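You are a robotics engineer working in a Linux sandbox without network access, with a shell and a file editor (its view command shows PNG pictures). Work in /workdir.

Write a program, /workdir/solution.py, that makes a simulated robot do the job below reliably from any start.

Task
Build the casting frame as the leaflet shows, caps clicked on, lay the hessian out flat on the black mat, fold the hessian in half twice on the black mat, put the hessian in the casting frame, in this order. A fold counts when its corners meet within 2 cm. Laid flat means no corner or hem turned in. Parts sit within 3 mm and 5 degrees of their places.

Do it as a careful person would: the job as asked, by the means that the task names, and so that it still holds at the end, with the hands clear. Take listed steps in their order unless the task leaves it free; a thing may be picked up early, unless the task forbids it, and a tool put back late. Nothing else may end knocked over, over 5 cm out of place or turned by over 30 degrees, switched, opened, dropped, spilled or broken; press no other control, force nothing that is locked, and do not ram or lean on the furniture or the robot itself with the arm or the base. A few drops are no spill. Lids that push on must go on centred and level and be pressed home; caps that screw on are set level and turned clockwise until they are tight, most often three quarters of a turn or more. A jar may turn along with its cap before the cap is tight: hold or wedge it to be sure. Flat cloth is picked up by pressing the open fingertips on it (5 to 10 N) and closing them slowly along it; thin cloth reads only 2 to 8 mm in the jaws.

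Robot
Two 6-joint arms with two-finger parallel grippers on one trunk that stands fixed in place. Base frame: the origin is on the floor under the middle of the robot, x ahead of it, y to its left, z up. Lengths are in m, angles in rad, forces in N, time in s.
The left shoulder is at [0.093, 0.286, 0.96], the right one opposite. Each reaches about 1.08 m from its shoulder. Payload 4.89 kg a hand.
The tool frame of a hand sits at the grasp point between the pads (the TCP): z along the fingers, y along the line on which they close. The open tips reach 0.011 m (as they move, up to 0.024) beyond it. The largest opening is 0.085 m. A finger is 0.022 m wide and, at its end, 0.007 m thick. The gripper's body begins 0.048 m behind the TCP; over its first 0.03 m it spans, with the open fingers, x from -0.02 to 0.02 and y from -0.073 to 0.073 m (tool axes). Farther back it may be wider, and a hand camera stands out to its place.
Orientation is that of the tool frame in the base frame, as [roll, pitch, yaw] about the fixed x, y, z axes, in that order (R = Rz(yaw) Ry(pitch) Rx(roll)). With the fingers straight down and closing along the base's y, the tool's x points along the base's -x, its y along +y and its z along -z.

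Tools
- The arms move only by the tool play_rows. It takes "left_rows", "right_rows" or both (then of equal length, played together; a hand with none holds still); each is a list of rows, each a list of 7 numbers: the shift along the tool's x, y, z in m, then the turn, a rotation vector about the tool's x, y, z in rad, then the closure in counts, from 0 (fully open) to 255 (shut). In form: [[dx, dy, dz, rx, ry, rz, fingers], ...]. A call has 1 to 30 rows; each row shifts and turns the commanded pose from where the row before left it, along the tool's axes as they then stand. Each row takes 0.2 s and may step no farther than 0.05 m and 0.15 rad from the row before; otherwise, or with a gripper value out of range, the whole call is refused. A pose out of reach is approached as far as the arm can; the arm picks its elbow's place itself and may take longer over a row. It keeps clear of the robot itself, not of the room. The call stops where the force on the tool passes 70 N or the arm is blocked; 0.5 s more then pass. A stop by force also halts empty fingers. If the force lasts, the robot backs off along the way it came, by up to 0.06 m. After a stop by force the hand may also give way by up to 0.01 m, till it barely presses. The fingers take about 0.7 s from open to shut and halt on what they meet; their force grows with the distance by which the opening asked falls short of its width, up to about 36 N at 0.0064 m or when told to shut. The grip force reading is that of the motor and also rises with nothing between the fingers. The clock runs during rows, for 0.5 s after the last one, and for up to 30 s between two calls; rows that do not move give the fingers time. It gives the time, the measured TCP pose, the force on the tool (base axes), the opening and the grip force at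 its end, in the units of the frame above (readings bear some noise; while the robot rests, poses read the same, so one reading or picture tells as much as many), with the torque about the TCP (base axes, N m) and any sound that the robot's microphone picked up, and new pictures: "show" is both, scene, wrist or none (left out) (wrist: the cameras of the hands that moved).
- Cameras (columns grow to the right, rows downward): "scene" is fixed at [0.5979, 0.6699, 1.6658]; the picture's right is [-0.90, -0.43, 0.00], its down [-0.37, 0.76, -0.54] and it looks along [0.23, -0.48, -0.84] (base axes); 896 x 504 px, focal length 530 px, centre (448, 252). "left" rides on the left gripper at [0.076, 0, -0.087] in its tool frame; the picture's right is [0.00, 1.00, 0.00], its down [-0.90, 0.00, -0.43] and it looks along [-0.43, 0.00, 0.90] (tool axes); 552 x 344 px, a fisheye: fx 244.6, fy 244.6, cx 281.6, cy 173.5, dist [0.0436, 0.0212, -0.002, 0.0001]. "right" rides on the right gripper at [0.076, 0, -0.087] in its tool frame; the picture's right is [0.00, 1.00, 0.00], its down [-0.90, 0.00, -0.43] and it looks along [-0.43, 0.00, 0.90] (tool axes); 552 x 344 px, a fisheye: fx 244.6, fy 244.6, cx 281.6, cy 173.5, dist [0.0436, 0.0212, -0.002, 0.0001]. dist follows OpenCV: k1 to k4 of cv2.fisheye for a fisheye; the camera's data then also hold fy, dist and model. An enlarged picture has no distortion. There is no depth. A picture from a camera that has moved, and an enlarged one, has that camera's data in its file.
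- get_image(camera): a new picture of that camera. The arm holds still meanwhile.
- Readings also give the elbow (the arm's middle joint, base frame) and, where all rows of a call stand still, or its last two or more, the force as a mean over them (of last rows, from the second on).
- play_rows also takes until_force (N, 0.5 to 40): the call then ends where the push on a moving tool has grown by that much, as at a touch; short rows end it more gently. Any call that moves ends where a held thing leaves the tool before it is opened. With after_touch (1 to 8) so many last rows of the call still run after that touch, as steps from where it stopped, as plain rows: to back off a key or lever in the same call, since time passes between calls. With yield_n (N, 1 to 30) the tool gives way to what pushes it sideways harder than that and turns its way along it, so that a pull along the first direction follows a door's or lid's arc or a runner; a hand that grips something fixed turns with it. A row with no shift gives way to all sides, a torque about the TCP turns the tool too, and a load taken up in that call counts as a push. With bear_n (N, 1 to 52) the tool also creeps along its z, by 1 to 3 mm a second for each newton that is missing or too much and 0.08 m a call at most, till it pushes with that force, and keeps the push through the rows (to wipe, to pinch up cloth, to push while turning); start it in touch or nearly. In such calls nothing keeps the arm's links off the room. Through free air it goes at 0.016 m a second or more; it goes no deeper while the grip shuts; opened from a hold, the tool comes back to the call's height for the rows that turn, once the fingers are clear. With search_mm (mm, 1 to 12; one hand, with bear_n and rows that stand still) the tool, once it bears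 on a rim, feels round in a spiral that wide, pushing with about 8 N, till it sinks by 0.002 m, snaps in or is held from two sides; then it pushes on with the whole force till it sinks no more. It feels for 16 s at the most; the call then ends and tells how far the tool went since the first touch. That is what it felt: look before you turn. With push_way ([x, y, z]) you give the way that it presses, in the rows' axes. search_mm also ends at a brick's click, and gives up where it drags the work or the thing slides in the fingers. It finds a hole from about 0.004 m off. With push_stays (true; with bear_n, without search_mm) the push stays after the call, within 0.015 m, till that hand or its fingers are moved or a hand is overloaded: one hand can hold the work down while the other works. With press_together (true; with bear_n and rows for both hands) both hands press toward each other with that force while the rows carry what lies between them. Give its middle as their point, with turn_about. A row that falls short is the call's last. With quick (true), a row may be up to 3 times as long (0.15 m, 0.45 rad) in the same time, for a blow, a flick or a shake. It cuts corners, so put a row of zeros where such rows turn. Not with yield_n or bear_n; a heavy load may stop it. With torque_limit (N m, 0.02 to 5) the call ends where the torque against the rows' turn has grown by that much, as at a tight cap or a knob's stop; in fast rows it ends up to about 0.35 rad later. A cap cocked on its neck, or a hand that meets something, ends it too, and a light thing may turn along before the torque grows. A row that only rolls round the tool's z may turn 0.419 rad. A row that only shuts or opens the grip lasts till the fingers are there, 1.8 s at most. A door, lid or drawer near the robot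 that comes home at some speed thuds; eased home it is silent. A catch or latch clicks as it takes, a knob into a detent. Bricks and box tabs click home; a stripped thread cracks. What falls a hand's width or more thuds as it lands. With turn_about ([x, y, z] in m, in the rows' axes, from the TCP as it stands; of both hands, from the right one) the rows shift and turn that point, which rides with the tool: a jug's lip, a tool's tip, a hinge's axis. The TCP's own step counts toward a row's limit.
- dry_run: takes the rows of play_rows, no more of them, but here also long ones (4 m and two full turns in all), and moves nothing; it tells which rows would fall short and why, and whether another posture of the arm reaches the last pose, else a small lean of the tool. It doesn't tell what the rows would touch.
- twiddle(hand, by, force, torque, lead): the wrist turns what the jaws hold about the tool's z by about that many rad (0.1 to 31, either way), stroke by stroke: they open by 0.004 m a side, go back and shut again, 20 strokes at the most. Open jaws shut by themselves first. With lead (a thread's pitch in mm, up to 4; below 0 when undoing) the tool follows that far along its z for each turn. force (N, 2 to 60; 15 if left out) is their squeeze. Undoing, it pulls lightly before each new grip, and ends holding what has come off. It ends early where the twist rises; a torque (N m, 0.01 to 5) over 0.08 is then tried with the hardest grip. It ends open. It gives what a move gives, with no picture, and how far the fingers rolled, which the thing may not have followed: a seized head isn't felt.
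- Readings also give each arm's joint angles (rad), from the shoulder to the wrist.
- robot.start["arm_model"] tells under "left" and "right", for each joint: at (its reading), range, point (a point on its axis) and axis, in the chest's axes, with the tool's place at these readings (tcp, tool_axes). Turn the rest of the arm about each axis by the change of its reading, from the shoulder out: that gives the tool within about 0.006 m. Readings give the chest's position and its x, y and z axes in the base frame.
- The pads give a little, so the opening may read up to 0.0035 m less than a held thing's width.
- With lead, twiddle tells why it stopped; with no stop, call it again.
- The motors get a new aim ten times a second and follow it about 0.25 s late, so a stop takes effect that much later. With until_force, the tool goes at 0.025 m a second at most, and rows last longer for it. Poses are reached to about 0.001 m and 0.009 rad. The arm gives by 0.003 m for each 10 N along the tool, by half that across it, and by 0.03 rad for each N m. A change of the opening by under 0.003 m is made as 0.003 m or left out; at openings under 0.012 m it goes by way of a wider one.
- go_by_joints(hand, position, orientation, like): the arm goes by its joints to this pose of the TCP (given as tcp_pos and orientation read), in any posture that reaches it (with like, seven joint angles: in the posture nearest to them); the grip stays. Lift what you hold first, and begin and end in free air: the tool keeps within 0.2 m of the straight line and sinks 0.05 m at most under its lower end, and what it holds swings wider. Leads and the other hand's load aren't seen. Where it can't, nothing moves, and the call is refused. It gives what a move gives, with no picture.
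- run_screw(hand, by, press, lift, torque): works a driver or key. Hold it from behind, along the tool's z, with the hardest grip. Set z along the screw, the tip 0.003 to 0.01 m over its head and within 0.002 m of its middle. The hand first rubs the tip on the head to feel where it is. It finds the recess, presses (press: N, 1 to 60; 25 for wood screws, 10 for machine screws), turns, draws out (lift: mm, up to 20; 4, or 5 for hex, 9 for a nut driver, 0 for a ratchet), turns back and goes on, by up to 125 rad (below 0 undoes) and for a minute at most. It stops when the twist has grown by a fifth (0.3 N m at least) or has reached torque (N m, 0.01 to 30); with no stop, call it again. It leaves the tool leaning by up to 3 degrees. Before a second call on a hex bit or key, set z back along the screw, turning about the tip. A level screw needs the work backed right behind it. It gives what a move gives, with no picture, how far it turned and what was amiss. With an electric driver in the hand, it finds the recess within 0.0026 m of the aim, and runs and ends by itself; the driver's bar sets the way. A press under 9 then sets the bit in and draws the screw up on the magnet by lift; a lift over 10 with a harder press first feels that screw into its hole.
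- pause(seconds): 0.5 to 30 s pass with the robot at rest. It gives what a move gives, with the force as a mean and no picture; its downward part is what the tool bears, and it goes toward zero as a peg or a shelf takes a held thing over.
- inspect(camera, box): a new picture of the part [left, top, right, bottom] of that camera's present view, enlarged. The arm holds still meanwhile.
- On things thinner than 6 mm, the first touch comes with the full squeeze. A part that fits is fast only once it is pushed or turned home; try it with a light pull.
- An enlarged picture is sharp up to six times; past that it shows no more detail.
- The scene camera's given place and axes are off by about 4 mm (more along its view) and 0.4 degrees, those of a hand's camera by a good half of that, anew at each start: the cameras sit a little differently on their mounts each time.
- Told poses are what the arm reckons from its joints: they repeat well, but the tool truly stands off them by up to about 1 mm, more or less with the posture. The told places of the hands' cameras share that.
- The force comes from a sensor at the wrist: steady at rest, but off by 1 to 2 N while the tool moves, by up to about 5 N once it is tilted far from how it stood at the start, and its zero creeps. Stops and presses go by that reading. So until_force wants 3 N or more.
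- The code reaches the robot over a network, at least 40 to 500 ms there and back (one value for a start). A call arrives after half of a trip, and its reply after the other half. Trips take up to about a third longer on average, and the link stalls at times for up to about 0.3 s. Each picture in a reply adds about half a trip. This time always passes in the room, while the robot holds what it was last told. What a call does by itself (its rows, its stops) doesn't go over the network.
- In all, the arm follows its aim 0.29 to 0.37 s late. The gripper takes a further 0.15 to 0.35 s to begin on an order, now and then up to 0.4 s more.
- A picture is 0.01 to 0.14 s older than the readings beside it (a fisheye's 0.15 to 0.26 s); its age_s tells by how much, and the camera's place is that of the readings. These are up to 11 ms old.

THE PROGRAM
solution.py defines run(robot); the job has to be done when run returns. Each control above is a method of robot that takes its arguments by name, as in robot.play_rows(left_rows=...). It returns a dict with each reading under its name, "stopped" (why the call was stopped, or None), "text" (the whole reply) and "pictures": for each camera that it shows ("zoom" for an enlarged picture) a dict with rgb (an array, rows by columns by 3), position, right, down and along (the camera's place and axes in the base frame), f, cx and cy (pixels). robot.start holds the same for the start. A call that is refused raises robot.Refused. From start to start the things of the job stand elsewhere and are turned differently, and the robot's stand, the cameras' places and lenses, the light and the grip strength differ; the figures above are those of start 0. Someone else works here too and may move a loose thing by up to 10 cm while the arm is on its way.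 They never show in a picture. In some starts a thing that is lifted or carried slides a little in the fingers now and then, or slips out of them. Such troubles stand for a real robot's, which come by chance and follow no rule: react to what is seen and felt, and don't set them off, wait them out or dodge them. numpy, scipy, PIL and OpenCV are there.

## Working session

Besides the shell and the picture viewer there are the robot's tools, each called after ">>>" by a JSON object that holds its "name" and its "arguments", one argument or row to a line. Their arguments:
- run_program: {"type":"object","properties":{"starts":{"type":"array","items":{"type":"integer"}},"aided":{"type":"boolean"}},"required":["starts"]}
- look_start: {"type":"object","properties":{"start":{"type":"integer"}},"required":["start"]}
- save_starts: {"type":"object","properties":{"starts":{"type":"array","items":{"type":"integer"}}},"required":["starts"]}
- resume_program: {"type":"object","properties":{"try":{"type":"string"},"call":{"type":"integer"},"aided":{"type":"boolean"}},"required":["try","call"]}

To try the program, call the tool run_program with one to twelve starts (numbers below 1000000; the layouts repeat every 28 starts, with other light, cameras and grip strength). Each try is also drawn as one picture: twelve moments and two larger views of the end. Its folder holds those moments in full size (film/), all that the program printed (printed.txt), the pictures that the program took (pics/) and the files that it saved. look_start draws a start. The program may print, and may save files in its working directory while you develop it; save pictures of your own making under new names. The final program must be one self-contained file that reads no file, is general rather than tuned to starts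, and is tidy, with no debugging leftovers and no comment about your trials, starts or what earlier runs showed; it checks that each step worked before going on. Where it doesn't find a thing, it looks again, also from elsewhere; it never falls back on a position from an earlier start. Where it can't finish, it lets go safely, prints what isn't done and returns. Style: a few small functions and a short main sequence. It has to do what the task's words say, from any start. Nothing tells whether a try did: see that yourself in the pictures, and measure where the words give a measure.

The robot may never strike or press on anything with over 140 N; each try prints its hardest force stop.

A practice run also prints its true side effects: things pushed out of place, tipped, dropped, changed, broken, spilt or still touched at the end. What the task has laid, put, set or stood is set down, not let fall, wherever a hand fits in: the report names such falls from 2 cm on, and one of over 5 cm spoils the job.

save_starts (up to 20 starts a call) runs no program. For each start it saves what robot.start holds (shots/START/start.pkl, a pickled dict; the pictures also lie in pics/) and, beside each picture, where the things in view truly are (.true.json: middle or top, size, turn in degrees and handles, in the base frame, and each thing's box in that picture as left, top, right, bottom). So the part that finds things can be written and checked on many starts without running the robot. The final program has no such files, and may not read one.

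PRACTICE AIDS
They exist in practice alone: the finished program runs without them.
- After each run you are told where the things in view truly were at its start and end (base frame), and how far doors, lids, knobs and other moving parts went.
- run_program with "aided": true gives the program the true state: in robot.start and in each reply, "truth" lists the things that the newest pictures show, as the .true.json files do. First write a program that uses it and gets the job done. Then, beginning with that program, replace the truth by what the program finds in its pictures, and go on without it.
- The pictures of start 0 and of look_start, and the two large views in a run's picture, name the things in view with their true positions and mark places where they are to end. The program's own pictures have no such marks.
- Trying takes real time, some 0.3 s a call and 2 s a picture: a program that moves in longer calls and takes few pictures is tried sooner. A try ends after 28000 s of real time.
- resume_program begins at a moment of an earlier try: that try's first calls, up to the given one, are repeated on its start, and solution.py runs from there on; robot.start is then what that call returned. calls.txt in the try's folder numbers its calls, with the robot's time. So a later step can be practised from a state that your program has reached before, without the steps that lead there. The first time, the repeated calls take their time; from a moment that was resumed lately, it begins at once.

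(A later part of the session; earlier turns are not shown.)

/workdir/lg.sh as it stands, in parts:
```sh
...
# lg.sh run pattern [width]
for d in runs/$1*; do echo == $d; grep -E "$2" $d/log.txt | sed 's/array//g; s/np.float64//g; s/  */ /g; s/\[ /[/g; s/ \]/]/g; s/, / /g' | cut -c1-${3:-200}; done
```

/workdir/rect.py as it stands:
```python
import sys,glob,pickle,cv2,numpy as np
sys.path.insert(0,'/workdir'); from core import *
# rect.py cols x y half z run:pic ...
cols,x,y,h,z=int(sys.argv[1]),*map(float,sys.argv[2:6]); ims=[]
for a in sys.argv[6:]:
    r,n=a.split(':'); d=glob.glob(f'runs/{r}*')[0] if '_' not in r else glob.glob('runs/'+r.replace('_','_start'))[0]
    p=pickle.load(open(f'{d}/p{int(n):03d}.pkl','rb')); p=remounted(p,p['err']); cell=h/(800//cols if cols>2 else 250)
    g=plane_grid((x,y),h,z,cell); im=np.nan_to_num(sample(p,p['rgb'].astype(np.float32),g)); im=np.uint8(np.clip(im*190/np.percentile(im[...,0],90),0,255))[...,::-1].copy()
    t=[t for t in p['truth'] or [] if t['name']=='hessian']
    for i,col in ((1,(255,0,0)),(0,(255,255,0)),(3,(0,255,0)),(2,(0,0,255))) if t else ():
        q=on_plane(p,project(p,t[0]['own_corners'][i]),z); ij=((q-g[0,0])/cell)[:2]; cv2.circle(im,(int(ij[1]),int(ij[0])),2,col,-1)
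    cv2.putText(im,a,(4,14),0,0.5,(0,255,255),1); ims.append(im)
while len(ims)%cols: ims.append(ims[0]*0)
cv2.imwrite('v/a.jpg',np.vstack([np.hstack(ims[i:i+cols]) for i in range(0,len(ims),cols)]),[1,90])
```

>>> {"name": "run_program", "arguments": {
  "starts": [100,101,102,103,104,105,106,107,108,109,110,111],
  "aided": true
}}

```text
start 100: the program ran to its end; ended at 787 s after 296 calls; force stops 0; side effects: none; picture: runs/142_start100/film.png
truly, at the start (base frame, m): long fence middle [0.928, 0.333, 0.758], turned -89.0 degrees; short fence middle [0.991, 0.029, 0.758], turned -89.0 degrees; long fence middle [1.004, 0.333, 0.758], turned -87.0 degrees; short fence middle [1.029, 0.067, 0.758], turned -91.0 degrees; pin cap middle [0.641, 0.483, 0.749], turned 8.0 degrees; pin cap middle [0.718, 0.5, 0.749], turned 37.0 degrees; pin cap middle [0.794, 0.508, 0.749], turned -12.0 degrees; pin cap middle [0.749, 0.458, 0.749], turned 3.0 degrees; hessian middle [0.782, -0.016, 0.759], its own corners [[0.764, 0.093, 0.743], [0.796, -0.004, 0.743], [0.867, -0.114, 0.743], [0.679, -0.031, 0.743]], 35% lying open; black mat top [0.785, -0.015, 0.742], turned -90.0 degrees; casting frame top [0.77, 0.305, 0.761], turned -90.0 degrees; red peg middle [0.79, -0.26, 0.748], turned -95.0 degrees; yellow peg middle [0.85, -0.26, 0.748], turned -86.0 degrees
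truly, at the end (base frame, m): long fence middle [0.928, 0.333, 0.758], turned -89.0 degrees; short fence middle [0.991, 0.029, 0.758], turned -89.0 degrees; long fence middle [1.004, 0.333, 0.758], turned -87.0 degrees; short fence middle [1.029, 0.067, 0.758], turned -91.0 degrees; pin cap middle [0.641, 0.483, 0.749], turned 8.0 degrees; pin cap middle [0.718, 0.5, 0.749], turned 37.0 degrees; pin cap middle [0.794, 0.508, 0.749], turned -12.0 degrees; pin cap middle [0.749, 0.458, 0.749], turned 3.0 degrees; hessian middle [0.748, -0.037, 0.745], its own corners [[0.88, -0.159, 0.747], [0.888, 0.061, 0.757], [0.622, 0.1, 0.743], [0.607, -0.151, 0.746]], 94% lying open; black mat top [0.785, -0.015, 0.742], turned -90.0 degrees; casting frame top [0.77, 0.305, 0.761], turned -90.0 degrees; red peg middle [0.79, -0.26, 0.748], turned -95.0 degrees; yellow peg middle [0.85, -0.26, 0.748], turned -86.0 degrees; grey t-shirt middle [0.894, -0.53, 0.742], its own corners (two of the hem, then the upper outer ends) [[0.634, -0.712, 0.742], [0.634, -0.348, 0.743], [1.021, -0.255, 0.743], [1.021, -0.805, 0.743]], the middle of its top edge [1.118, -0.53, 0.742], 100% lying open
Not done: lay out and fold the hessian and put it in the frame (dev: time).

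start 101: the program ran to its end; ended at 318 s after 129 calls; force stops 0; side effects: none; picture: runs/142_start101/film.png
truly, at the start (base frame, m): long fence middle [0.949, 0.314, 0.758], turned -84.0 degrees; short fence middle [0.975, 0.011, 0.758], turned -89.0 degrees; long fence middle [1.011, 0.283, 0.758], turned -86.0 degrees; short fence middle [1.015, 0.007, 0.758], turned -91.0 degrees; pin cap middle [0.715, 0.455, 0.749], turned 14.0 degrees; pin cap middle [0.709, 0.494, 0.749], turned -10.0 degrees; pin cap middle [0.794, 0.461, 0.749], turned 19.0 degrees; pin cap middle [0.879, 0.46, 0.749], turned 15.0 degrees; hessian middle [0.782, -0.016, 0.759], its own corners [[0.764, 0.093, 0.743], [0.796, -0.004, 0.743], [0.867, -0.114, 0.743], [0.679, -0.031, 0.743]], 35% lying open; black mat top [0.785, -0.015, 0.742], turned -90.0 degrees; casting frame top [0.77, 0.305, 0.761], turned -90.0 degrees; red peg middle [0.79, -0.26, 0.748], turned -95.0 degrees
truly, at the end (base frame, m): long fence middle [0.949, 0.314, 0.758], turned -84.0 degrees; short fence middle [0.975, 0.011, 0.758], turned -89.0 degrees; long fence middle [1.011, 0.283, 0.758], turned -86.0 degrees; short fence middle [1.015, 0.007, 0.758], turned -91.0 degrees; pin cap middle [0.715, 0.455, 0.749], turned 14.0 degrees; pin cap middle [0.709, 0.494, 0.749], turned -10.0 degrees; pin cap middle [0.794, 0.461, 0.749], turned 19.0 degrees; pin cap middle [0.879, 0.46, 0.749], turned 15.0 degrees; hessian middle [0.76, -0.042, 0.743], its own corners [[0.895, 0.089, 0.743], [0.901, -0.169, 0.747], [0.625, -0.174, 0.743], [0.618, 0.077, 0.743]], 100% lying open; black mat top [0.785, -0.015, 0.742], turned -90.0 degrees; casting frame top [0.77, 0.305,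 0.761], turned -90.0 degrees; red peg middle [0.79, -0.26, 0.748], turned -95.0 degrees; yellow peg middle [0.85, -0.26, 0.748], turned -86.0 degrees; grey t-shirt middle [0.894, -0.53, 0.742], its own corners (two of the hem, then the upper outer ends) [[0.634, -0.712, 0.742], [0.634, -0.348, 0.743], [1.021, -0.255, 0.743], [1.021, -0.805, 0.743]], the middle of its top edge [1.118, -0.53, 0.742], 100% lying open
Not done: lay out and fold the hessian and put it in the frame (dev: flat again).

start 102: the program ran to its end; ended at 826 s after 360 calls; force stops 0; side effects: none; picture: runs/142_start102/film.png
truly, at the start (base frame, m): long fence middle [0.949, 0.306, 0.758], turned -91.0 degrees; short fence middle [0.989, 0.013, 0.758], turned -94.0 degrees; long fence middle [0.997, 0.288, 0.758], turned -88.0 degrees; short fence middle [1.03, 0.02, 0.758], turned -90.0 degrees; pin cap middle [0.652, 0.47, 0.749], turned -31.0 degrees; pin cap middle [0.696, 0.483, 0.749], turned 19.0 degrees; pin cap middle [0.737, 0.486, 0.749], turned 19.0 degrees; pin cap middle [0.904, 0.493, 0.749], turned 20.0 degrees; hessian middle [0.782, -0.016, 0.759], its own corners [[0.764, 0.093, 0.743], [0.796, -0.004, 0.743], [0.867, -0.114, 0.743], [0.679, -0.031, 0.743]], 35% lying open; black mat top [0.785, -0.015, 0.742], turned -90.0 degrees; casting frame top [0.77, 0.305, 0.761], turned -90.0 degrees; red peg middle [0.79, -0.26, 0.748], turned -95.0 degrees
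truly, at the end (base frame, m): long fence middle [0.949, 0.306, 0.758], turned -91.0 degrees; short fence middle [0.989, 0.013, 0.758], turned -94.0 degrees; long fence middle [0.997, 0.288, 0.758], turned -88.0 degrees; short fence middle [1.03, 0.02, 0.758], turned -90.0 degrees; pin cap middle [0.652, 0.47, 0.749], turned -31.0 degrees; pin cap middle [0.696, 0.483, 0.749], turned 19.0 degrees; pin cap middle [0.737, 0.486, 0.749], turned 19.0 degrees; pin cap middle [0.904, 0.493, 0.749], turned 20.0 degrees; hessian middle [0.787, -0.03, 0.744], its own corners [[0.9, -0.165, 0.752], [0.657, -0.163, 0.743], [0.668, 0.11, 0.749], [0.883, 0.075, 0.743]], 96% lying open; black mat top [0.785, -0.015, 0.742], turned -90.0 degrees; casting frame top [0.77, 0.305, 0.761], turned -90.0 degrees; red peg middle [0.79, -0.26, 0.748], turned -95.0 degrees; yellow peg middle [0.85, -0.26, 0.748], turned -86.0 degrees; grey t-shirt middle [0.894, -0.53, 0.742], its own corners (two of the hem, then the upper outer ends) [[0.634, -0.712, 0.742], [0.634, -0.348, 0.743], [1.021, -0.255, 0.743], [1.021, -0.805, 0.743]], the middle of its top edge [1.118, -0.53, 0.742], 100% lying open
Not done: lay out and fold the hessian and put it in the frame (dev: time).

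start 103: the program ran to its end; ended at 160 s after 74 calls; force stops 0; side effects: none; picture: runs/142_start103/film.png
truly, at the start (base frame, m): long fence middle [0.94, 0.294, 0.758], turned -90.0 degrees; short fence middle [0.98, 0.031, 0.758], turned -89.0 degrees; long fence middle [1.012, 0.315, 0.758], turned -87.0 degrees; short fence middle [1.023, 0.041, 0.758], turned -91.0 degrees; pin cap middle [0.8, 0.502, 0.749], turned 1.0 degrees; pin cap middle [0.718, 0.467, 0.749], turned 28.0 degrees; pin cap middle [0.817, 0.454, 0.749], turned -4.0 degrees; pin cap middle [0.769, 0.462, 0.749], turned 18.0 degrees; hessian middle [0.782, -0.016, 0.759], its own corners [[0.764, 0.093, 0.743], [0.796, -0.004, 0.743], [0.867, -0.114, 0.743], [0.679, -0.031, 0.743]], 35% lying open; black mat top [0.785, -0.015, 0.742], turned -90.0 degrees; casting frame top [0.77, 0.305, 0.761], turned -90.0 degrees; red peg middle [0.79, -0.26, 0.748], turned -95.0 degrees
truly, at the end (base frame, m): long fence middle [0.94, 0.294, 0.758], turned -90.0 degrees; short fence middle [0.98, 0.031, 0.758], turned -89.0 degrees; long fence middle [1.012, 0.315, 0.758], turned -87.0 degrees; short fence middle [1.023, 0.041, 0.758], turned -91.0 degrees; pin cap middle [0.8, 0.502, 0.749], turned 1.0 degrees; pin cap middle [0.718, 0.467, 0.749], turned 28.0 degrees; pin cap middle [0.817, 0.454, 0.749], turned -4.0 degrees; pin cap middle [0.769, 0.462, 0.749], turned 18.0 degrees; hessian middle [0.777, -0.056, 0.743], its own corners [[0.91, 0.077, 0.743], [0.922, -0.178, 0.743], [0.645, -0.186, 0.743], [0.634, 0.065, 0.743]], 100% lying open; black mat top [0.785, -0.015, 0.742], turned -90.0 degrees; casting frame top [0.77, 0.305, 0.761], turned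 -90.0 degrees; red peg middle [0.79, -0.26, 0.748], turned -95.0 degrees; yellow peg middle [0.85, -0.26, 0.748], turned -86.0 degrees; grey t-shirt middle [0.894, -0.53, 0.742], its own corners (two of the hem, then the upper outer ends) [[0.634, -0.712, 0.742], [0.634, -0.348, 0.743], [1.021, -0.255, 0.743], [1.021, -0.805, 0.743]], the middle of its top edge [1.118, -0.53, 0.742], 100% lying open
Not done: lay out and fold the hessian and put it in the frame (dev: flat again).

start 104: the program ran to its end; ended at 218 s after 99 calls; force stops 0; side effects: none; picture: runs/142_start104/film.png
truly, at the start (base frame, m): long fence middle [0.943, 0.307, 0.758], turned -85.0 degrees; short fence middle [0.982, 0.033, 0.758], turned -92.0 degrees; long fence middle [1.016, 0.297, 0.758], turned -94.0 degrees; short fence middle [1.03, 0.02, 0.758], turned -90.0 degrees; pin cap middle [0.726, 0.473, 0.749], turned -5.0 degrees; pin cap middle [0.664, 0.466, 0.749], turned -34.0 degrees; pin cap middle [0.803, 0.48, 0.749], turned -33.0 degrees; pin cap middle [0.958, 0.467, 0.749], turned -16.0 degrees; hessian middle [0.782, -0.016, 0.759], its own corners [[0.764, 0.093, 0.743], [0.796, -0.004, 0.743], [0.867, -0.114, 0.743], [0.679, -0.031, 0.743]], 35% lying open; black mat top [0.785, -0.015, 0.742], turned -90.0 degrees; casting frame top [0.77, 0.305, 0.761], turned -90.0 degrees; red peg middle [0.79, -0.26, 0.748], turned -95.0 degrees; yellow peg middle [0.85, -0.26, 0.748], turned -86.0 degrees
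truly, at the end (base frame, m): long fence middle [0.943, 0.307, 0.758], turned -85.0 degrees; short fence middle [0.982, 0.033, 0.758], turned -92.0 degrees; long fence middle [1.016, 0.297, 0.758], turned -94.0 degrees; short fence middle [1.03, 0.02, 0.758], turned -90.0 degrees; pin cap middle [0.726, 0.473, 0.749], turned -5.0 degrees; pin cap middle [0.664, 0.466, 0.749], turned -34.0 degrees; pin cap middle [0.803, 0.48, 0.749], turned -33.0 degrees; pin cap middle [0.958, 0.467, 0.749], turned -16.0 degrees; hessian middle [0.772, -0.028, 0.743], its own corners [[0.915, 0.096, 0.743], [0.906, -0.163, 0.743], [0.628, -0.149, 0.747], [0.639, 0.103, 0.743]], 100% lying open; black mat top [0.785, -0.015, 0.742], turned -90.0 degrees; casting frame top [0.77, 0.305, 0.761], turned -90.0 degrees; red peg middle [0.79, -0.26, 0.748], turned -95.0 degrees; yellow peg middle [0.85, -0.26, 0.748], turned -86.0 degrees; grey t-shirt middle [0.894, -0.53, 0.742], its own corners (two of the hem, then the upper outer ends) [[0.634, -0.712, 0.742], [0.634, -0.348, 0.743], [1.021, -0.255, 0.743], [1.021, -0.805, 0.743]], the middle of its top edge [1.118, -0.53, 0.742], 100% lying open
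Not done: lay out and fold the hessian and put it in the frame (dev: flat again).

start 105: the program ran to its end; ended at 779 s after 338 calls; force stops 0; side effects: none; picture: runs/142_start105/film.png
truly, at the start (base frame, m): long fence middle [0.946, 0.31, 0.758], turned -91.0 degrees; short fence middle [0.978, 0.024, 0.758], turned -88.0 degrees; long fence middle [1.039, 0.287, 0.758], turned -100.0 degrees; short fence middle [1.049, 0.033, 0.758], turned -98.0 degrees; pin cap middle [0.649, 0.495, 0.749], turned 20.0 degrees; pin cap middle [0.707, 0.483, 0.749], turned 19.0 degrees; pin cap middle [0.924, 0.462, 0.749], turned -29.0 degrees; pin cap middle [0.762, 0.505, 0.749], turned 15.0 degrees; hessian middle [0.782, -0.016, 0.759], its own corners [[0.764, 0.093, 0.743], [0.796, -0.004, 0.743], [0.867, -0.114, 0.743], [0.679, -0.031, 0.743]], 35% lying open; black mat top [0.785, -0.015, 0.742], turned -90.0 degrees; casting frame top [0.77, 0.305, 0.761], turned -90.0 degrees; red peg middle [0.79, -0.26, 0.748], turned -95.0 degrees; yellow peg middle [0.85, -0.26, 0.748], turned -86.0 degrees
truly, at the end (base frame, m): long fence middle [0.946, 0.31, 0.758], turned -91.0 degrees; short fence middle [0.978, 0.024, 0.758], turned -88.0 degrees; long fence middle [1.039, 0.287, 0.758], turned -100.0 degrees; short fence middle [1.049, 0.033, 0.758], turned -98.0 degrees; pin cap middle [0.649, 0.495, 0.749], turned 20.0 degrees; pin cap middle [0.707, 0.483, 0.749], turned 19.0 degrees; pin cap middle [0.924, 0.462, 0.749], turned -29.0 degrees; pin cap middle [0.762, 0.505, 0.749], turned 15.0 degrees; hessian middle [0.761, -0.042, 0.744], its own corners [[0.629, 0.088, 0.744], [0.635, -0.149, 0.761], [0.893, -0.163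, 0.752], [0.883, 0.062, 0.753]], 97% lying open; black mat top [0.785, -0.015, 0.742], turned -90.0 degrees; casting frame top [0.77, 0.305, 0.761], turned -90.0 degrees; red peg middle [0.79, -0.26, 0.748], turned -95.0 degrees; yellow peg middle [0.85, -0.26, 0.748], turned -86.0 degrees; grey t-shirt middle [0.894, -0.53, 0.742], its own corners (two of the hem, then the upper outer ends) [[0.634, -0.712, 0.742], [0.634, -0.348, 0.743], [1.021, -0.255, 0.743], [1.021, -0.805, 0.743]], the middle of its top edge [1.118, -0.53, 0.742], 100% lying open
Not done: lay out and fold the hessian and put it in the frame (dev: time).

start 106: the program ran to its end; ended at 661 s after 282 calls; force stops 0; side effects: none; picture: runs/142_start106/film.png
truly, at the start (base frame, m): long fence middle [0.945, 0.285, 0.759], turned -90.0 degrees; short fence middle [0.98, 0.02, 0.758], turned -90.0 degrees; long fence middle [0.994, 0.323, 0.758], turned -95.0 degrees; short fence middle [1.017, 0.07, 0.758], turned -91.0 degrees; pin cap middle [0.737, 0.504, 0.749], turned -19.0 degrees; pin cap middle [0.796, 0.505, 0.749], turned -7.0 degrees; pin cap middle [0.924, 0.448, 0.749], turned 22.0 degrees; pin cap middle [0.876, 0.487, 0.749], turned 9.0 degrees; hessian middle [0.782, -0.016, 0.759], its own corners [[0.764, 0.093, 0.743], [0.796, -0.004, 0.743], [0.867, -0.114, 0.743], [0.679, -0.031, 0.743]], 35% lying open; black mat top [0.785, -0.015, 0.742], turned -90.0 degrees; casting frame top [0.77, 0.305, 0.761], turned -90.0 degrees; red peg middle [0.79, -0.26, 0.748], turned -95.0 degrees
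truly, at the end (base frame, m): long fence middle [0.945, 0.285, 0.759], turned -90.0 degrees; short fence middle [0.98, 0.02, 0.758], turned -90.0 degrees; long fence middle [0.994, 0.323, 0.758], turned -95.0 degrees; short fence middle [1.017, 0.07, 0.758], turned -91.0 degrees; pin cap middle [0.737, 0.504, 0.749], turned -19.0 degrees; pin cap middle [0.796, 0.505, 0.749], turned -7.0 degrees; pin cap middle [0.924, 0.448, 0.749], turned 22.0 degrees; pin cap middle [0.876, 0.487, 0.749], turned 9.0 degrees; hessian middle [0.685, -0.092, 0.756], its own corners [[0.662, -0.14, 0.743], [0.661, -0.117, 0.743], [0.718, 0.043, 0.767], [0.723, -0.089, 0.762]], 30% lying open; black mat top [0.785, -0.015, 0.742], turned -90.0 degrees; casting frame top [0.77, 0.305, 0.761], turned -90.0 degrees; red peg middle [0.79, -0.26, 0.748], turned -95.0 degrees; yellow peg middle [0.85, -0.26, 0.748], turned -86.0 degrees; grey t-shirt middle [0.894, -0.53, 0.742], its own corners (two of the hem, then the upper outer ends) [[0.634, -0.712, 0.742], [0.634, -0.348, 0.743], [1.021, -0.255, 0.743], [1.021, -0.805, 0.743]], the middle of its top edge [1.118, -0.53, 0.742], 100% lying open
Not done: lay out and fold the hessian and put it in the frame (dev: time).

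start 107: the program ran to its end; ended at 174 s after 72 calls; force stops 0; side effects: none; picture: runs/142_start107/film.png
truly, at the start (base frame, m): long fence middle [0.957, 0.294, 0.758], turned -91.0 degrees; short fence middle [0.988, 0.007, 0.758], turned -88.0 degrees; long fence middle [1.03, 0.302, 0.758], turned -77.0 degrees; short fence middle [1.043, 0.05, 0.758], turned -97.0 degrees; pin cap middle [0.669, 0.47, 0.749], turned 22.0 degrees; pin cap middle [0.761, 0.466, 0.749], turned 4.0 degrees; pin cap middle [0.848, 0.503, 0.749], turned -32.0 degrees; pin cap middle [0.844, 0.463, 0.749], turned -19.0 degrees; hessian middle [0.782, -0.016, 0.759], its own corners [[0.764, 0.093, 0.743], [0.796, -0.004, 0.743], [0.867, -0.114, 0.743], [0.679, -0.031, 0.743]], 35% lying open; black mat top [0.785, -0.015, 0.742], turned -90.0 degrees; casting frame top [0.77, 0.305, 0.761], turned -90.0 degrees; red peg middle [0.79, -0.26, 0.748], turned -95.0 degrees; yellow peg middle [0.85, -0.26, 0.748], turned -86.0 degrees
truly, at the end (base frame, m): long fence middle [0.957, 0.294, 0.758], turned -91.0 degrees; short fence middle [0.988, 0.007, 0.758], turned -88.0 degrees; long fence middle [1.03, 0.302, 0.758], turned -77.0 degrees; short fence middle [1.043, 0.05, 0.758], turned -97.0 degrees; pin cap middle [0.669, 0.47, 0.749], turned 22.0 degrees; pin cap middle [0.761, 0.466, 0.749], turned 4.0 degrees; pin cap middle [0.848, 0.503, 0.749], turned -32.0 degrees; pin cap middle [0.844, 0.463, 0.749], turned -19.0 degrees; hessian middle [0.779, -0.055, 0.743], its own corners [[0.914, 0.074, 0.743], [0.919, -0.181, 0.743], [0.642, -0.181, 0.743], [0.639, 0.073, 0.743]], 100% lying open; black mat top [0.785, -0.015, 0.742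], turned -90.0 degrees; casting frame top [0.77, 0.305, 0.761], turned -90.0 degrees; red peg middle [0.79, -0.26, 0.748], turned -95.0 degrees; yellow peg middle [0.85, -0.26, 0.748], turned -86.0 degrees; grey t-shirt middle [0.894, -0.53, 0.742], its own corners (two of the hem, then the upper outer ends) [[0.634, -0.712, 0.742], [0.634, -0.348, 0.743], [1.021, -0.255, 0.743], [1.021, -0.805, 0.743]], the middle of its top edge [1.118, -0.53, 0.742], 100% lying open
Not done: lay out and fold the hessian and put it in the frame (dev: flat again).

start 108: the program ran to its end; ended at 145 s after 68 calls; force stops 0; side effects: none; picture: runs/142_start108/film.png
truly, at the start (base frame, m): long fence middle [0.955, 0.317, 0.758], turned -91.0 degrees; short fence middle [0.975, 0.02, 0.758], turned -88.0 degrees; long fence middle [1.025, 0.269, 0.758], turned -80.0 degrees; short fence middle [1.022, 0.012, 0.758], turned -91.0 degrees; pin cap middle [0.722, 0.496, 0.749], turned -29.0 degrees; pin cap middle [0.826, 0.505, 0.749], turned -25.0 degrees; pin cap middle [0.813, 0.452, 0.749], turned -10.0 degrees; pin cap middle [0.915, 0.48, 0.749], turned 24.0 degrees; hessian middle [0.782, -0.016, 0.759], its own corners [[0.764, 0.093, 0.743], [0.796, -0.004, 0.743], [0.867, -0.114, 0.743], [0.679, -0.031, 0.743]], 35% lying open; black mat top [0.785, -0.015, 0.742], turned -90.0 degrees; casting frame top [0.77, 0.305, 0.761], turned -90.0 degrees; red peg middle [0.79, -0.26, 0.748], turned -95.0 degrees; yellow peg middle [0.85, -0.26, 0.748], turned -86.0 degrees
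truly, at the end (base frame, m): long fence middle [0.955, 0.317, 0.758], turned -91.0 degrees; short fence middle [0.975, 0.02, 0.758], turned -88.0 degrees; long fence middle [1.025, 0.269, 0.758], turned -80.0 degrees; short fence middle [1.022, 0.012, 0.758], turned -91.0 degrees; pin cap middle [0.722, 0.496, 0.749], turned -29.0 degrees; pin cap middle [0.826, 0.505, 0.749], turned -25.0 degrees; pin cap middle [0.813, 0.452, 0.749], turned -10.0 degrees; pin cap middle [0.915, 0.48, 0.749], turned 24.0 degrees; hessian middle [0.78, -0.049, 0.743], its own corners [[0.914, 0.084, 0.743], [0.923, -0.173, 0.743], [0.645, -0.18, 0.743], [0.639, 0.073, 0.743]], 100% lying open; black mat top [0.785, -0.015, 0.742], turned -90.0 degrees; casting frame top [0.77, 0.305, 0.761], turned -90.0 degrees; red peg middle [0.79, -0.26, 0.748], turned -95.0 degrees; yellow peg middle [0.85, -0.26, 0.748], turned -86.0 degrees; grey t-shirt middle [0.894, -0.53, 0.742], its own corners (two of the hem, then the upper outer ends) [[0.634, -0.712, 0.742], [0.634, -0.348, 0.743], [1.021, -0.255, 0.743], [1.021, -0.805, 0.743]], the middle of its top edge [1.118, -0.53, 0.742], 100% lying open
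Not done: lay out and fold the hessian and put it in the frame (dev: flat again).

start 109: the program ran to its end; ended at 626 s after 276 calls; force stops 0; side effects: none; picture: runs/142_start109/film.png
truly, at the start (base frame, m): long fence middle [0.945, 0.285, 0.759], turned -90.0 degrees; short fence middle [0.98, 0.02, 0.758], turned -90.0 degrees; long fence middle [1.0, 0.31, 0.758], turned -94.0 degrees; short fence middle [1.04, 0.059, 0.758], turned -89.0 degrees; pin cap middle [0.699, 0.458, 0.749], turned 6.0 degrees; pin cap middle [0.787, 0.507, 0.749], turned 14.0 degrees; pin cap middle [0.894, 0.469, 0.749], turned -1.0 degrees; pin cap middle [0.739, 0.452, 0.749], turned 21.0 degrees; hessian middle [0.782, -0.016, 0.759], its own corners [[0.764, 0.093, 0.743], [0.796, -0.004, 0.743], [0.867, -0.114, 0.743], [0.679, -0.031, 0.743]], 35% lying open; black mat top [0.785, -0.015, 0.742], turned -90.0 degrees; casting frame top [0.77, 0.305, 0.761], turned -90.0 degrees; red peg middle [0.79, -0.26, 0.748], turned -95.0 degrees; yellow peg middle [0.85, -0.26, 0.748], turned -86.0 degrees
truly, at the end (base frame, m): long fence middle [0.945, 0.285, 0.759], turned -90.0 degrees; short fence middle [0.98, 0.02, 0.758], turned -90.0 degrees; long fence middle [1.0, 0.31, 0.758], turned -94.0 degrees; short fence middle [1.04, 0.059, 0.758], turned -89.0 degrees; pin cap middle [0.699, 0.458, 0.749], turned 6.0 degrees; pin cap middle [0.787, 0.507, 0.749], turned 14.0 degrees; pin cap middle [0.894, 0.469, 0.749], turned -1.0 degrees; pin cap middle [0.739, 0.452, 0.749], turned 21.0 degrees; hessian middle [0.761, -0.041, 0.743], its own corners [[0.891, -0.178, 0.743], [0.636, -0.183, 0.747], [0.631, 0.094, 0.748], [0.888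, 0.098, 0.743]], 100% lying open; black mat top [0.785, -0.015, 0.742], turned -90.0 degrees; casting frame top [0.77, 0.305, 0.761], turned -90.0 degrees; red peg middle [0.79, -0.26, 0.748], turned -95.0 degrees; yellow peg middle [0.85, -0.26, 0.748], turned -86.0 degrees; grey t-shirt middle [0.894, -0.53, 0.742], its own corners (two of the hem, then the upper outer ends) [[0.634, -0.712, 0.742], [0.634, -0.348, 0.743], [1.021, -0.255, 0.743], [1.021, -0.805, 0.743]], the middle of its top edge [1.118, -0.53, 0.742], 100% lying open
Not done: lay out and fold the hessian and put it in the frame (dev: flat again).

start 110: the program ran to its end; ended at 564 s after 245 calls; force stops 0; side effects: none; picture: runs/142_start110/film.png
truly, at the start (base frame, m): long fence middle [0.948, 0.29, 0.758], turned -86.0 degrees; short fence middle [0.983, 0.006, 0.758], turned -88.0 degrees; long fence middle [1.002, 0.281, 0.758], turned -93.0 degrees; short fence middle [1.03, 0.029, 0.758], turned -91.0 degrees; pin cap middle [0.705, 0.476, 0.749], turned 30.0 degrees; pin cap middle [0.643, 0.479, 0.749], turned 7.0 degrees; pin cap middle [0.82, 0.478, 0.749], turned 6.0 degrees; pin cap middle [0.952, 0.444, 0.749], turned 4.0 degrees; hessian middle [0.782, -0.016, 0.759], its own corners [[0.764, 0.093, 0.743], [0.796, -0.004, 0.743], [0.867, -0.114, 0.743], [0.679, -0.031, 0.743]], 35% lying open; black mat top [0.785, -0.015, 0.742], turned -90.0 degrees; casting frame top [0.77, 0.305, 0.761], turned -90.0 degrees; red peg middle [0.79, -0.26, 0.748], turned -95.0 degrees; yellow peg middle [0.85, -0.26, 0.748], turned -86.0 degrees
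truly, at the end (base frame, m): long fence middle [0.948, 0.29, 0.758], turned -86.0 degrees; short fence middle [0.983, 0.006, 0.758], turned -88.0 degrees; long fence middle [1.002, 0.281, 0.758], turned -93.0 degrees; short fence middle [1.03, 0.029, 0.758], turned -91.0 degrees; pin cap middle [0.705, 0.476, 0.749], turned 30.0 degrees; pin cap middle [0.643, 0.479, 0.749], turned 7.0 degrees; pin cap middle [0.82, 0.478, 0.749], turned 6.0 degrees; pin cap middle [0.952, 0.444, 0.749], turned 4.0 degrees; hessian middle [0.767, -0.055, 0.743], its own corners [[0.896, -0.193, 0.743], [0.641, -0.19, 0.743], [0.641, 0.082, 0.749], [0.895, 0.083, 0.743]], 99% lying open; black mat top [0.785, -0.015, 0.742], turned -90.0 degrees; casting frame top [0.77, 0.305, 0.761], turned -90.0 degrees; red peg middle [0.79, -0.26, 0.748], turned -95.0 degrees; yellow peg middle [0.85, -0.26, 0.748], turned -86.0 degrees; grey t-shirt middle [0.894, -0.53, 0.742], its own corners (two of the hem, then the upper outer ends) [[0.634, -0.712, 0.742], [0.634, -0.348, 0.743], [1.021, -0.255, 0.743], [1.021, -0.805, 0.743]], the middle of its top edge [1.118, -0.53, 0.742], 100% lying open
Not done: lay out and fold the hessian and put it in the frame (dev: flat again).

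start 111: the program ran to its end; ended at 149 s after 74 calls; force stops 0; side effects: none; picture: runs/142_start111/film.png
truly, at the start (base frame, m): long fence middle [0.953, 0.309, 0.758], turned -93.0 degrees; short fence middle [0.982, 0.039, 0.758], turned -93.0 degrees; long fence middle [1.01, 0.301, 0.758], turned -93.0 degrees; short fence middle [1.024, 0.028, 0.758], turned -89.0 degrees; pin cap middle [0.632, 0.473, 0.749], turned -5.0 degrees; pin cap middle [0.899, 0.448, 0.749], turned -22.0 degrees; pin cap middle [0.717, 0.505, 0.749], turned 28.0 degrees; pin cap middle [0.851, 0.457, 0.749], turned -29.0 degrees; hessian middle [0.782, -0.016, 0.759], its own corners [[0.764, 0.093, 0.743], [0.796, -0.004, 0.743], [0.867, -0.114, 0.743], [0.679, -0.031, 0.743]], 35% lying open; black mat top [0.785, -0.015, 0.742], turned -90.0 degrees; casting frame top [0.77, 0.305, 0.761], turned -90.0 degrees; red peg middle [0.79, -0.26, 0.748], turned -95.0 degrees
truly, at the end (base frame, m): long fence middle [0.953, 0.309, 0.758], turned -93.0 degrees; short fence middle [0.982, 0.039, 0.758], turned -93.0 degrees; long fence middle [1.01, 0.301, 0.758], turned -93.0 degrees; short fence middle [1.024, 0.028, 0.758], turned -89.0 degrees; pin cap middle [0.632, 0.473, 0.749], turned -5.0 degrees; pin cap middle [0.899, 0.448, 0.749], turned -22.0 degrees; pin cap middle [0.717, 0.505, 0.749], turned 28.0 degrees; pin cap middle [0.851, 0.457, 0.749], turned -29.0 degrees; hessian middle [0.773, -0.054, 0.743], its own corners [[0.911, 0.073, 0.743], [0.911, -0.183, 0.743], [0.637, -0.176, 0.75], [0.635, 0.071, 0.743]], 100% lying open; black mat top [0.785, -0.015, 0.742], turned -90.0 degrees; casting frame top [0.77, 0.305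, 0.761], turned -90.0 degrees; red peg middle [0.79, -0.26, 0.748], turned -95.0 degrees; yellow peg middle [0.85, -0.26, 0.748], turned -86.0 degrees; grey t-shirt middle [0.894, -0.53, 0.742], its own corners (two of the hem, then the upper outer ends) [[0.634, -0.712, 0.742], [0.634, -0.348, 0.743], [1.021, -0.255, 0.743], [1.021, -0.805, 0.743]], the middle of its top edge [1.118, -0.53, 0.742], 100% lying open
Not done: lay out and fold the hessian and put it in the frame (dev: flat again).
```

```bash
cd /workdir && cat > t_ev.py <<'E'
import glob,re,sys
for d in sorted(glob.glob(f'runs/{sys.argv[1]}_*')):
    out=[]
    for l in open(d+'/log.txt'):
        m=re.match(r'\[\d+ p(\d+) (\d+)s\] (.*)',l)
        if not m: continue
        p,t,l=m.groups()
        if l.startswith('VARIANT'): out.append(l[8:])
        elif m:=re.match(r'GAPS (laid|squared|combed|flat|fold1|fold2|frame).* ([\d.]+) [\d.]+$',l): out.append(m[1].upper() if m[1][0]=='f' else f'{m[1][0]}{p}={float(m[2])*100:.0f}')
        elif 'SLIPPED' in l: out.append('slip')
        elif l.startswith('taut'): out.append('t'+l[7:10])
        elif l.startswith(('pluck','DROPPED')): out.append(l[:4])
        elif 'limit' in l: out.append('70N')
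        elif 'out of reach' in l: out.append('reach')
    print(d.split('start')[1],*out,t+'s')
E
python3 t_ev.py 142
```

```text
100 fold_a:2:left l9=35 t207 l11=99 s13=100 FLAT FOLD1 DROP slip l19=36 t246 l22=52 t159 l24=70 t210 l26=90 s27=90 c37=100 slip 1196s
101 spread:2:right l9=35 t203 DROP slip l11=52 t187 l13=92 s14=91 c19=100 FLAT 439s
102 fold_a:3:right l9=35 t203 l11=99 s13=100 FLAT FOLD1 DROP slip l18=39 t213 l21=43 t173 l24=87 s26=90 c34=97 t242 l36=98 s40=99 c45=98 t214 1166s
103 ear10 l9=35 t213 l12=98 s16=100 FLAT 235s
104 ear4 l9=35 t215 l11=96 s13=99 c17=100 FLAT 280s
105 spread:1:left l9=35 DROP slip l11=38 t288 l14=47 t196 l16=88 s17=88 c23=95 t198 l25=96 s26=96 c38=100 t205 l41=98 s45=96 t197 1123s
106 put:2:left l9=35 t209 l11=99 s13=100 FLAT FOLD1 FOLD2 DROP slip l27=30 slip l30=30 slip l33=31 t202 1209s
107 ear8 l9=35 t195 l11=100 s15=100 FLAT 256s
108 ear12 l9=35 t197 l11=98 s13=100 FLAT 208s
109 put:1:left l9=35 t206 l11=100 s13=99 FLAT FOLD1 FOLD2 DROP slip l25=22 pluc l28=23 l31=31 t261 l34=49 t207 l36=96 s37=99 c41=100 FLAT 1053s
110 fold_l:1:right l9=35 t208 l11=98 s13=100 FLAT DROP slip l17=21 t252 l20=60 t164 l22=78 t229 l25=98 s29=99 c35=99 FLAT 850s
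111 ear14 l9=35 t219 l12=99 s16=100 FLAT 226s
```

```bash
cd /workdir && python3 rect.py 4 0.765 -0.04 0.2 0.743 142_100:27 142_100:37 142_100:40 142_102:26 142_102:34 142_102:36 142_102:45 142_105:17 142_105:23 142_105:38 142_105:45 142_106:27 142_106:30 142_106:33 142_109:28 142_109:31; for s in 100 102 105; do grep -B1 'GAPS combed' runs/142_start$s/log.txt | sed -E 's/oblong \[\[.*\]\] /oblong /' | cut -c1-150; done;  sed -n '/DROPPED/,$p' runs/142_start106/log.txt | grep -E 'pinch|\*|pairs|corners' | sed -E 's/T\[[^]]*\]//g; s/F\[[^]]*\]//g; s/array\(//g; s/np.float64//g' | cut -c1-170
```

```text
[259 p37 1068s] skew -0.0021 0.0094
[259 p37 1068s] GAPS combed  c [[884, -144, 748], [872, 99, 752], [600, 100, 741], [607, -152, 746]] 1.0000 0.7520
[231 p34 830s] skew -0.0012 0.0116
[231 p34 830s] GAPS combed  c [[866, -216, 745], [615, -203, 743], [640, 69, 755], [870, 40, 743]] 0.9700 0.7580
--
[334 p45 1110s] skew -0.0045 0.0136
[334 p45 1110s] GAPS combed  c [[888, -174, 749], [637, -182, 743], [636, 92, 751], [870, 83, 743]] 0.9800 0.7540
[150 p23 559s] skew -0.0041 0.0274
[150 p23 559s] GAPS combed  c [[563, 25, 705], [605, -210, 749], [874, -158, 743], [798, 64, 763]] 0.9500 0.7630
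--
[254 p38 863s] skew -0.0112 0.0277
[254 p38 863s] GAPS combed  c [[613, 57, 743], [639, -194, 747], [909, -176, 743], [875, 63, 752]] 1.0000 0.7520
[146 p24 539s] pinch L[0.8081 0.3168 0.7897][-90.    0.5   0. ]   w=0.0037
[164 p28 610s] pairs [([0.76, 0.18]), [ 0.79, -0.06]), (0.069)), ([0.76, 0.18]), [ 0.77, -0.05]), (0.106)), ([0.86, 0.13]), [ 0.79, -0.06]), (0.128))]
[164 p28 610s] corners [([0.756, 0.179]), (0.0023)), ([ 0.786, -0.057]), (0.0058)), ([0.731, 0.062]), (0.0079)), ([ 0.766, -0.046]), (0.0085)), ([0.858, 0.126]), (0.0102)
[170 p28 633s] pinch R[ 0.7872 -0.0175  0.7689][-2.1 -0.   2.1]   w=0.0037
[175 p28 686s] pinch L[0.7832 0.1447 0.7686][-141.1    0.     0.3]   w=0.0
[182 p28 739s] pinch L[0.7812 0.1482 0.7683][-140.4    1.3   -1.5]   w=0.0007
[189 p28 809s] pinch L[0.7842 0.1446 0.7685][-140.6   -0.3    0. ]   w=0.0012
[204 p31 888s] pairs [([0.76, 0.18]), [ 0.79, -0.04]), (0.109)), ([0.76, 0.18]), [0.87, 0.03]), (0.128)), ([0.76, 0.18]), [ 0.76, -0.03]), (0.139))]
[204 p31 888s] corners [([0.763, 0.18 ]), (0.0018)), ([0.82 , 0.169]), (0.005)), ([0.73 , 0.052]), (0.0052)), ([0.844, 0.147]), (0.0103)), ([0.863, 0.11 ]), (0.0105)), ([
[210 p31 909s] pinch R[ 0.7863 -0.0051  0.7691][11.3 -0.4  1.9]   w=0.0037
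[215 p31 940s] pinch L[0.7786 0.1383 0.7683][21.4  0.1  0. ]   w=0.0012
[222 p31 980s] pinch L[0.7774 0.1426 0.7679][21.7  0.8 -2.1]   w=0.0
[229 p31 1021s] pinch L[0.7788 0.1389 0.7679][21.5 -0.2 -0.1]   w=0.0
[244 p34 1067s] pairs [([0.75, 0.18]), [ 0.8 , -0.05]), (0.114)), ([0.75, 0.18]), [0.86, 0.02]), (0.131)), ([0.84, 0.15]), [ 0.8 , -0.05]), (0.147))]
[244 p34 1067s] corners [([0.753, 0.18 ]), (0.0045)), ([0.819, 0.17 ]), (0.0067)), ([ 0.795, -0.046]), (0.0089)), ([0.729, 0.084]), (0.009)), ([0.842, 0.149]), (0.009)), 
[250 p34 1086s] pinch R[ 0.7864 -0.0081  0.7688][12.9 -0.5  1.8]   w=0.0039
[255 p34 1118s] pinch L[0.7787 0.1434 0.7676][-145.7    0.2    0.2]   w=0.0
[262 p34 1155s] pinch L[0.7764 0.1458 0.768 ][-145.7    1.    -1.7]   w=0.0
[269 p34 1192s] pinch L[0.7789 0.1436 0.7679][-145.7    0.     0.3]   w=0.0021Traceback (most recent call last):
  File "/workdir/rect.py", line 7, in <module>
    p=pickle.load(open(f'{d}/p{int(n):03d}.pkl','rb')); p=remounted(p,p['err']); cell=h/(800//cols if cols>2 else 250)
                  ~~~~^^^^^^^^^^^^^^^^^^^^^^^^^^^^^^^
FileNotFoundError: [Errno 2] No such file or directory: 'runs/142_start100/p040.pkl'
```

View /workdir/v/a.jpg

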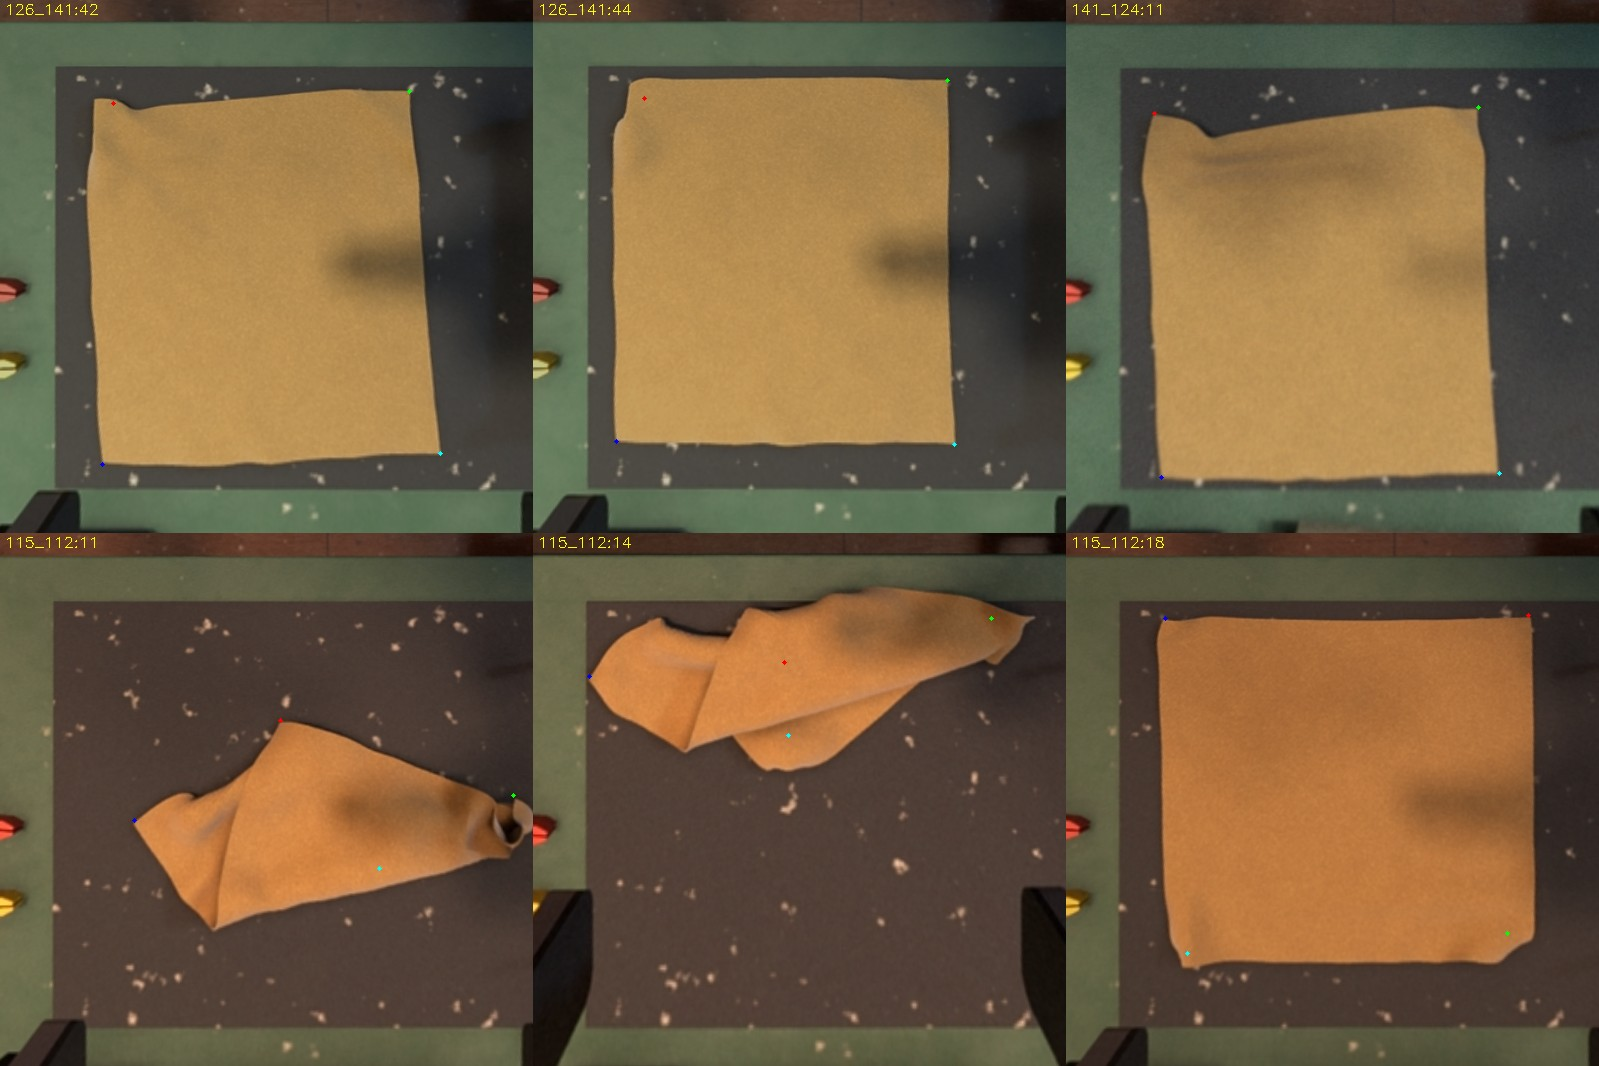

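```bash
cd /workdir && python3 rect.py 5 0.755 -0.03 0.22 0.743 142_100:27 142_100:31 142_100:37 142_102:26 142_102:34 142_102:36 142_102:45 142_105:17 142_105:19 142_105:23 142_105:26 142_105:38 142_105:45 142_106:27 142_109:28; for s in 100 105; do grep -E 'oblong|GAPS (over|squ|comb)|skew' runs/142_start$s/log.txt | tail -n +12 | sed -E 's/oblong \[\[.*\]\] /oblong /' | cut -c1-110 | head -30; done
```

```text
[110 p19 460s] oblong [0.2157 0.2064] 0.8688 0.0848 0.0603
[113 p20 464s] oblong [0.2157 0.2064] 0.8688 0.0848 0.0794
[139 p22 615s] oblong [0.2053 0.2363] 0.9750 0.1084 0.0487
[139 p22 615s] oblong [0.2053 0.2363] 0.9750 0.1084 0.0487
[142 p23 619s] oblong [0.2053 0.2363] 0.9750 0.1084 0.0983
[166 p24 757s] oblong [0.2094 0.2399] 1.0049 0.0339 0.0446
[166 p24 757s] oblong [0.2094 0.2399] 1.0049 0.0339 0.0446
[169 p25 761s] oblong [0.2094 0.2399] 1.0049 0.0339 0.1019
[193 p26 877s] oblong [0.2521 0.2605] 0.9896 0.0294 0.0155
[202 p27 900s] skew -0.0088 -0.0001
[202 p27 900s] oblong [0.2501 0.2599] 0.9950 0.0211 0.0161
[202 p27 900s] GAPS squared  c [[900, -138, 750], [846, 100, 754], [616, 55, 741], [639, -174, 743]] 0.9000 0.
[202 p27 900s] oblong [0.2501 0.2599] 0.9950 0.0211 0.0161
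[202 p27 900s] oblong [0.2501 0.2599] 0.9950 0.0211 0.0161
[214 p29 945s] GAPS over  c [[821, -138, 750], [766, 101, 754], [591, 59, 704], [576, -151, 731]] 0.8500 0.757
[237 p33 1018s] skew -0.0072 0.0154
[237 p33 1018s] oblong [0.2798 0.2594] 0.9928 0.0077 0.0054
[248 p35 1043s] skew -0.0058 0.0138
[248 p35 1043s] oblong [0.2797 0.2599] 0.9952 0.0073 0.0059
[259 p37 1068s] skew -0.0021 0.0094
[259 p37 1068s] GAPS combed  c [[884, -144, 748], [872, 99, 752], [600, 100, 741], [607, -152, 746]] 1.0000 0.
[259 p37 1068s] oblong [0.2784 0.2597] 0.9962 0.0060 0.0057
[263 p39 1074s] oblong [0.2784 0.2597] 0.9962 0.0060 0.1404
[115 p17 460s] oblong [0.247  0.2527] 0.9931 0.0196 0.0233
[115 p17 460s] GAPS squared  c [[620, 69, 745], [651, -156, 748], [909, -140, 743], [845, 88, 764]] 0.8800 0.7
[115 p17 460s] oblong [0.247  0.2527] 0.9931 0.0196 0.0233
[115 p17 460s] oblong [0.247  0.2527] 0.9931 0.0196 0.0233
[127 p19 503s] GAPS over  c [[583, 77, 671], [572, -161, 698], [809, -158, 743], [770, 76, 764]] 0.8200 0.7640
[150 p23 559s] skew -0.0041 0.0274
[150 p23 559s] GAPS combed  c [[563, 25, 705], [605, -210, 749], [874, -158, 743], [798, 64, 763]] 0.9500 0.76
[150 p23 559s] oblong [0.2675 0.2538] 0.9865 0.0148 0.0085
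[153 p24 562s] oblong [0.2675 0.2538] 0.9865 0.0148 0.1295
[177 p25 677s] oblong [0.2706 0.256 ] 0.9862 0.0207 0.0054
[186 p26 699s] skew -0.0246 0.0195
[186 p26 699s] oblong [0.2719 0.2568] 0.9845 0.0226 0.0041
[186 p26 699s] GAPS squared  c [[637, 88, 747], [644, -163, 748], [889, -168, 743], [893, 68, 754]] 0.9600 0.7
[186 p26 699s] oblong [0.2719 0.2568] 0.9845 0.0226 0.0041
[186 p26 699s] oblong [0.2719 0.2568] 0.9845 0.0226 0.0041
[198 p28 740s] GAPS over  c [[581, 87, 741], [566, -150, 717], [828, -171, 743], [806, 64, 758]] 0.9000 0.7580
[221 p32 800s] skew -0.0148 0.0351
[221 p32 800s] oblong [0.2785 0.258 ] 0.9957 0.0153 0.0040
[232 p34 821s] skew -0.0142 0.0301
[232 p34 821s] oblong [0.2789 0.2592] 0.9924 0.0143 0.0052
[243 p36 843s] skew -0.0117 0.0279
[243 p36 843s] oblong [0.2787 0.2595] 0.9940 0.0129 0.0055
[254 p38 863s] skew -0.0112 0.0277
[254 p38 863s] GAPS combed  c [[613, 57, 743], [639, -194, 747], [909, -176, 743], [875, 63, 752]] 1.0000 0.75
[254 p38 863s] oblong [0.2779 0.2591] 0.9938 0.0132 0.0051
[257 p39 866s] oblong [0.2779 0.2591] 0.9938 0.0132 0.1399
[290 p41 1012s] oblong [0.2776 0.2548] 0.9805 0.0213 0.0016
[301 p43 1039s] skew -0.0372 0.0566
[301 p43 1039s] oblong [0.2719 0.2584] 0.9891 0.0187 0.0044
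[312 p45 1064s] skew -0.0290 0.0371
```

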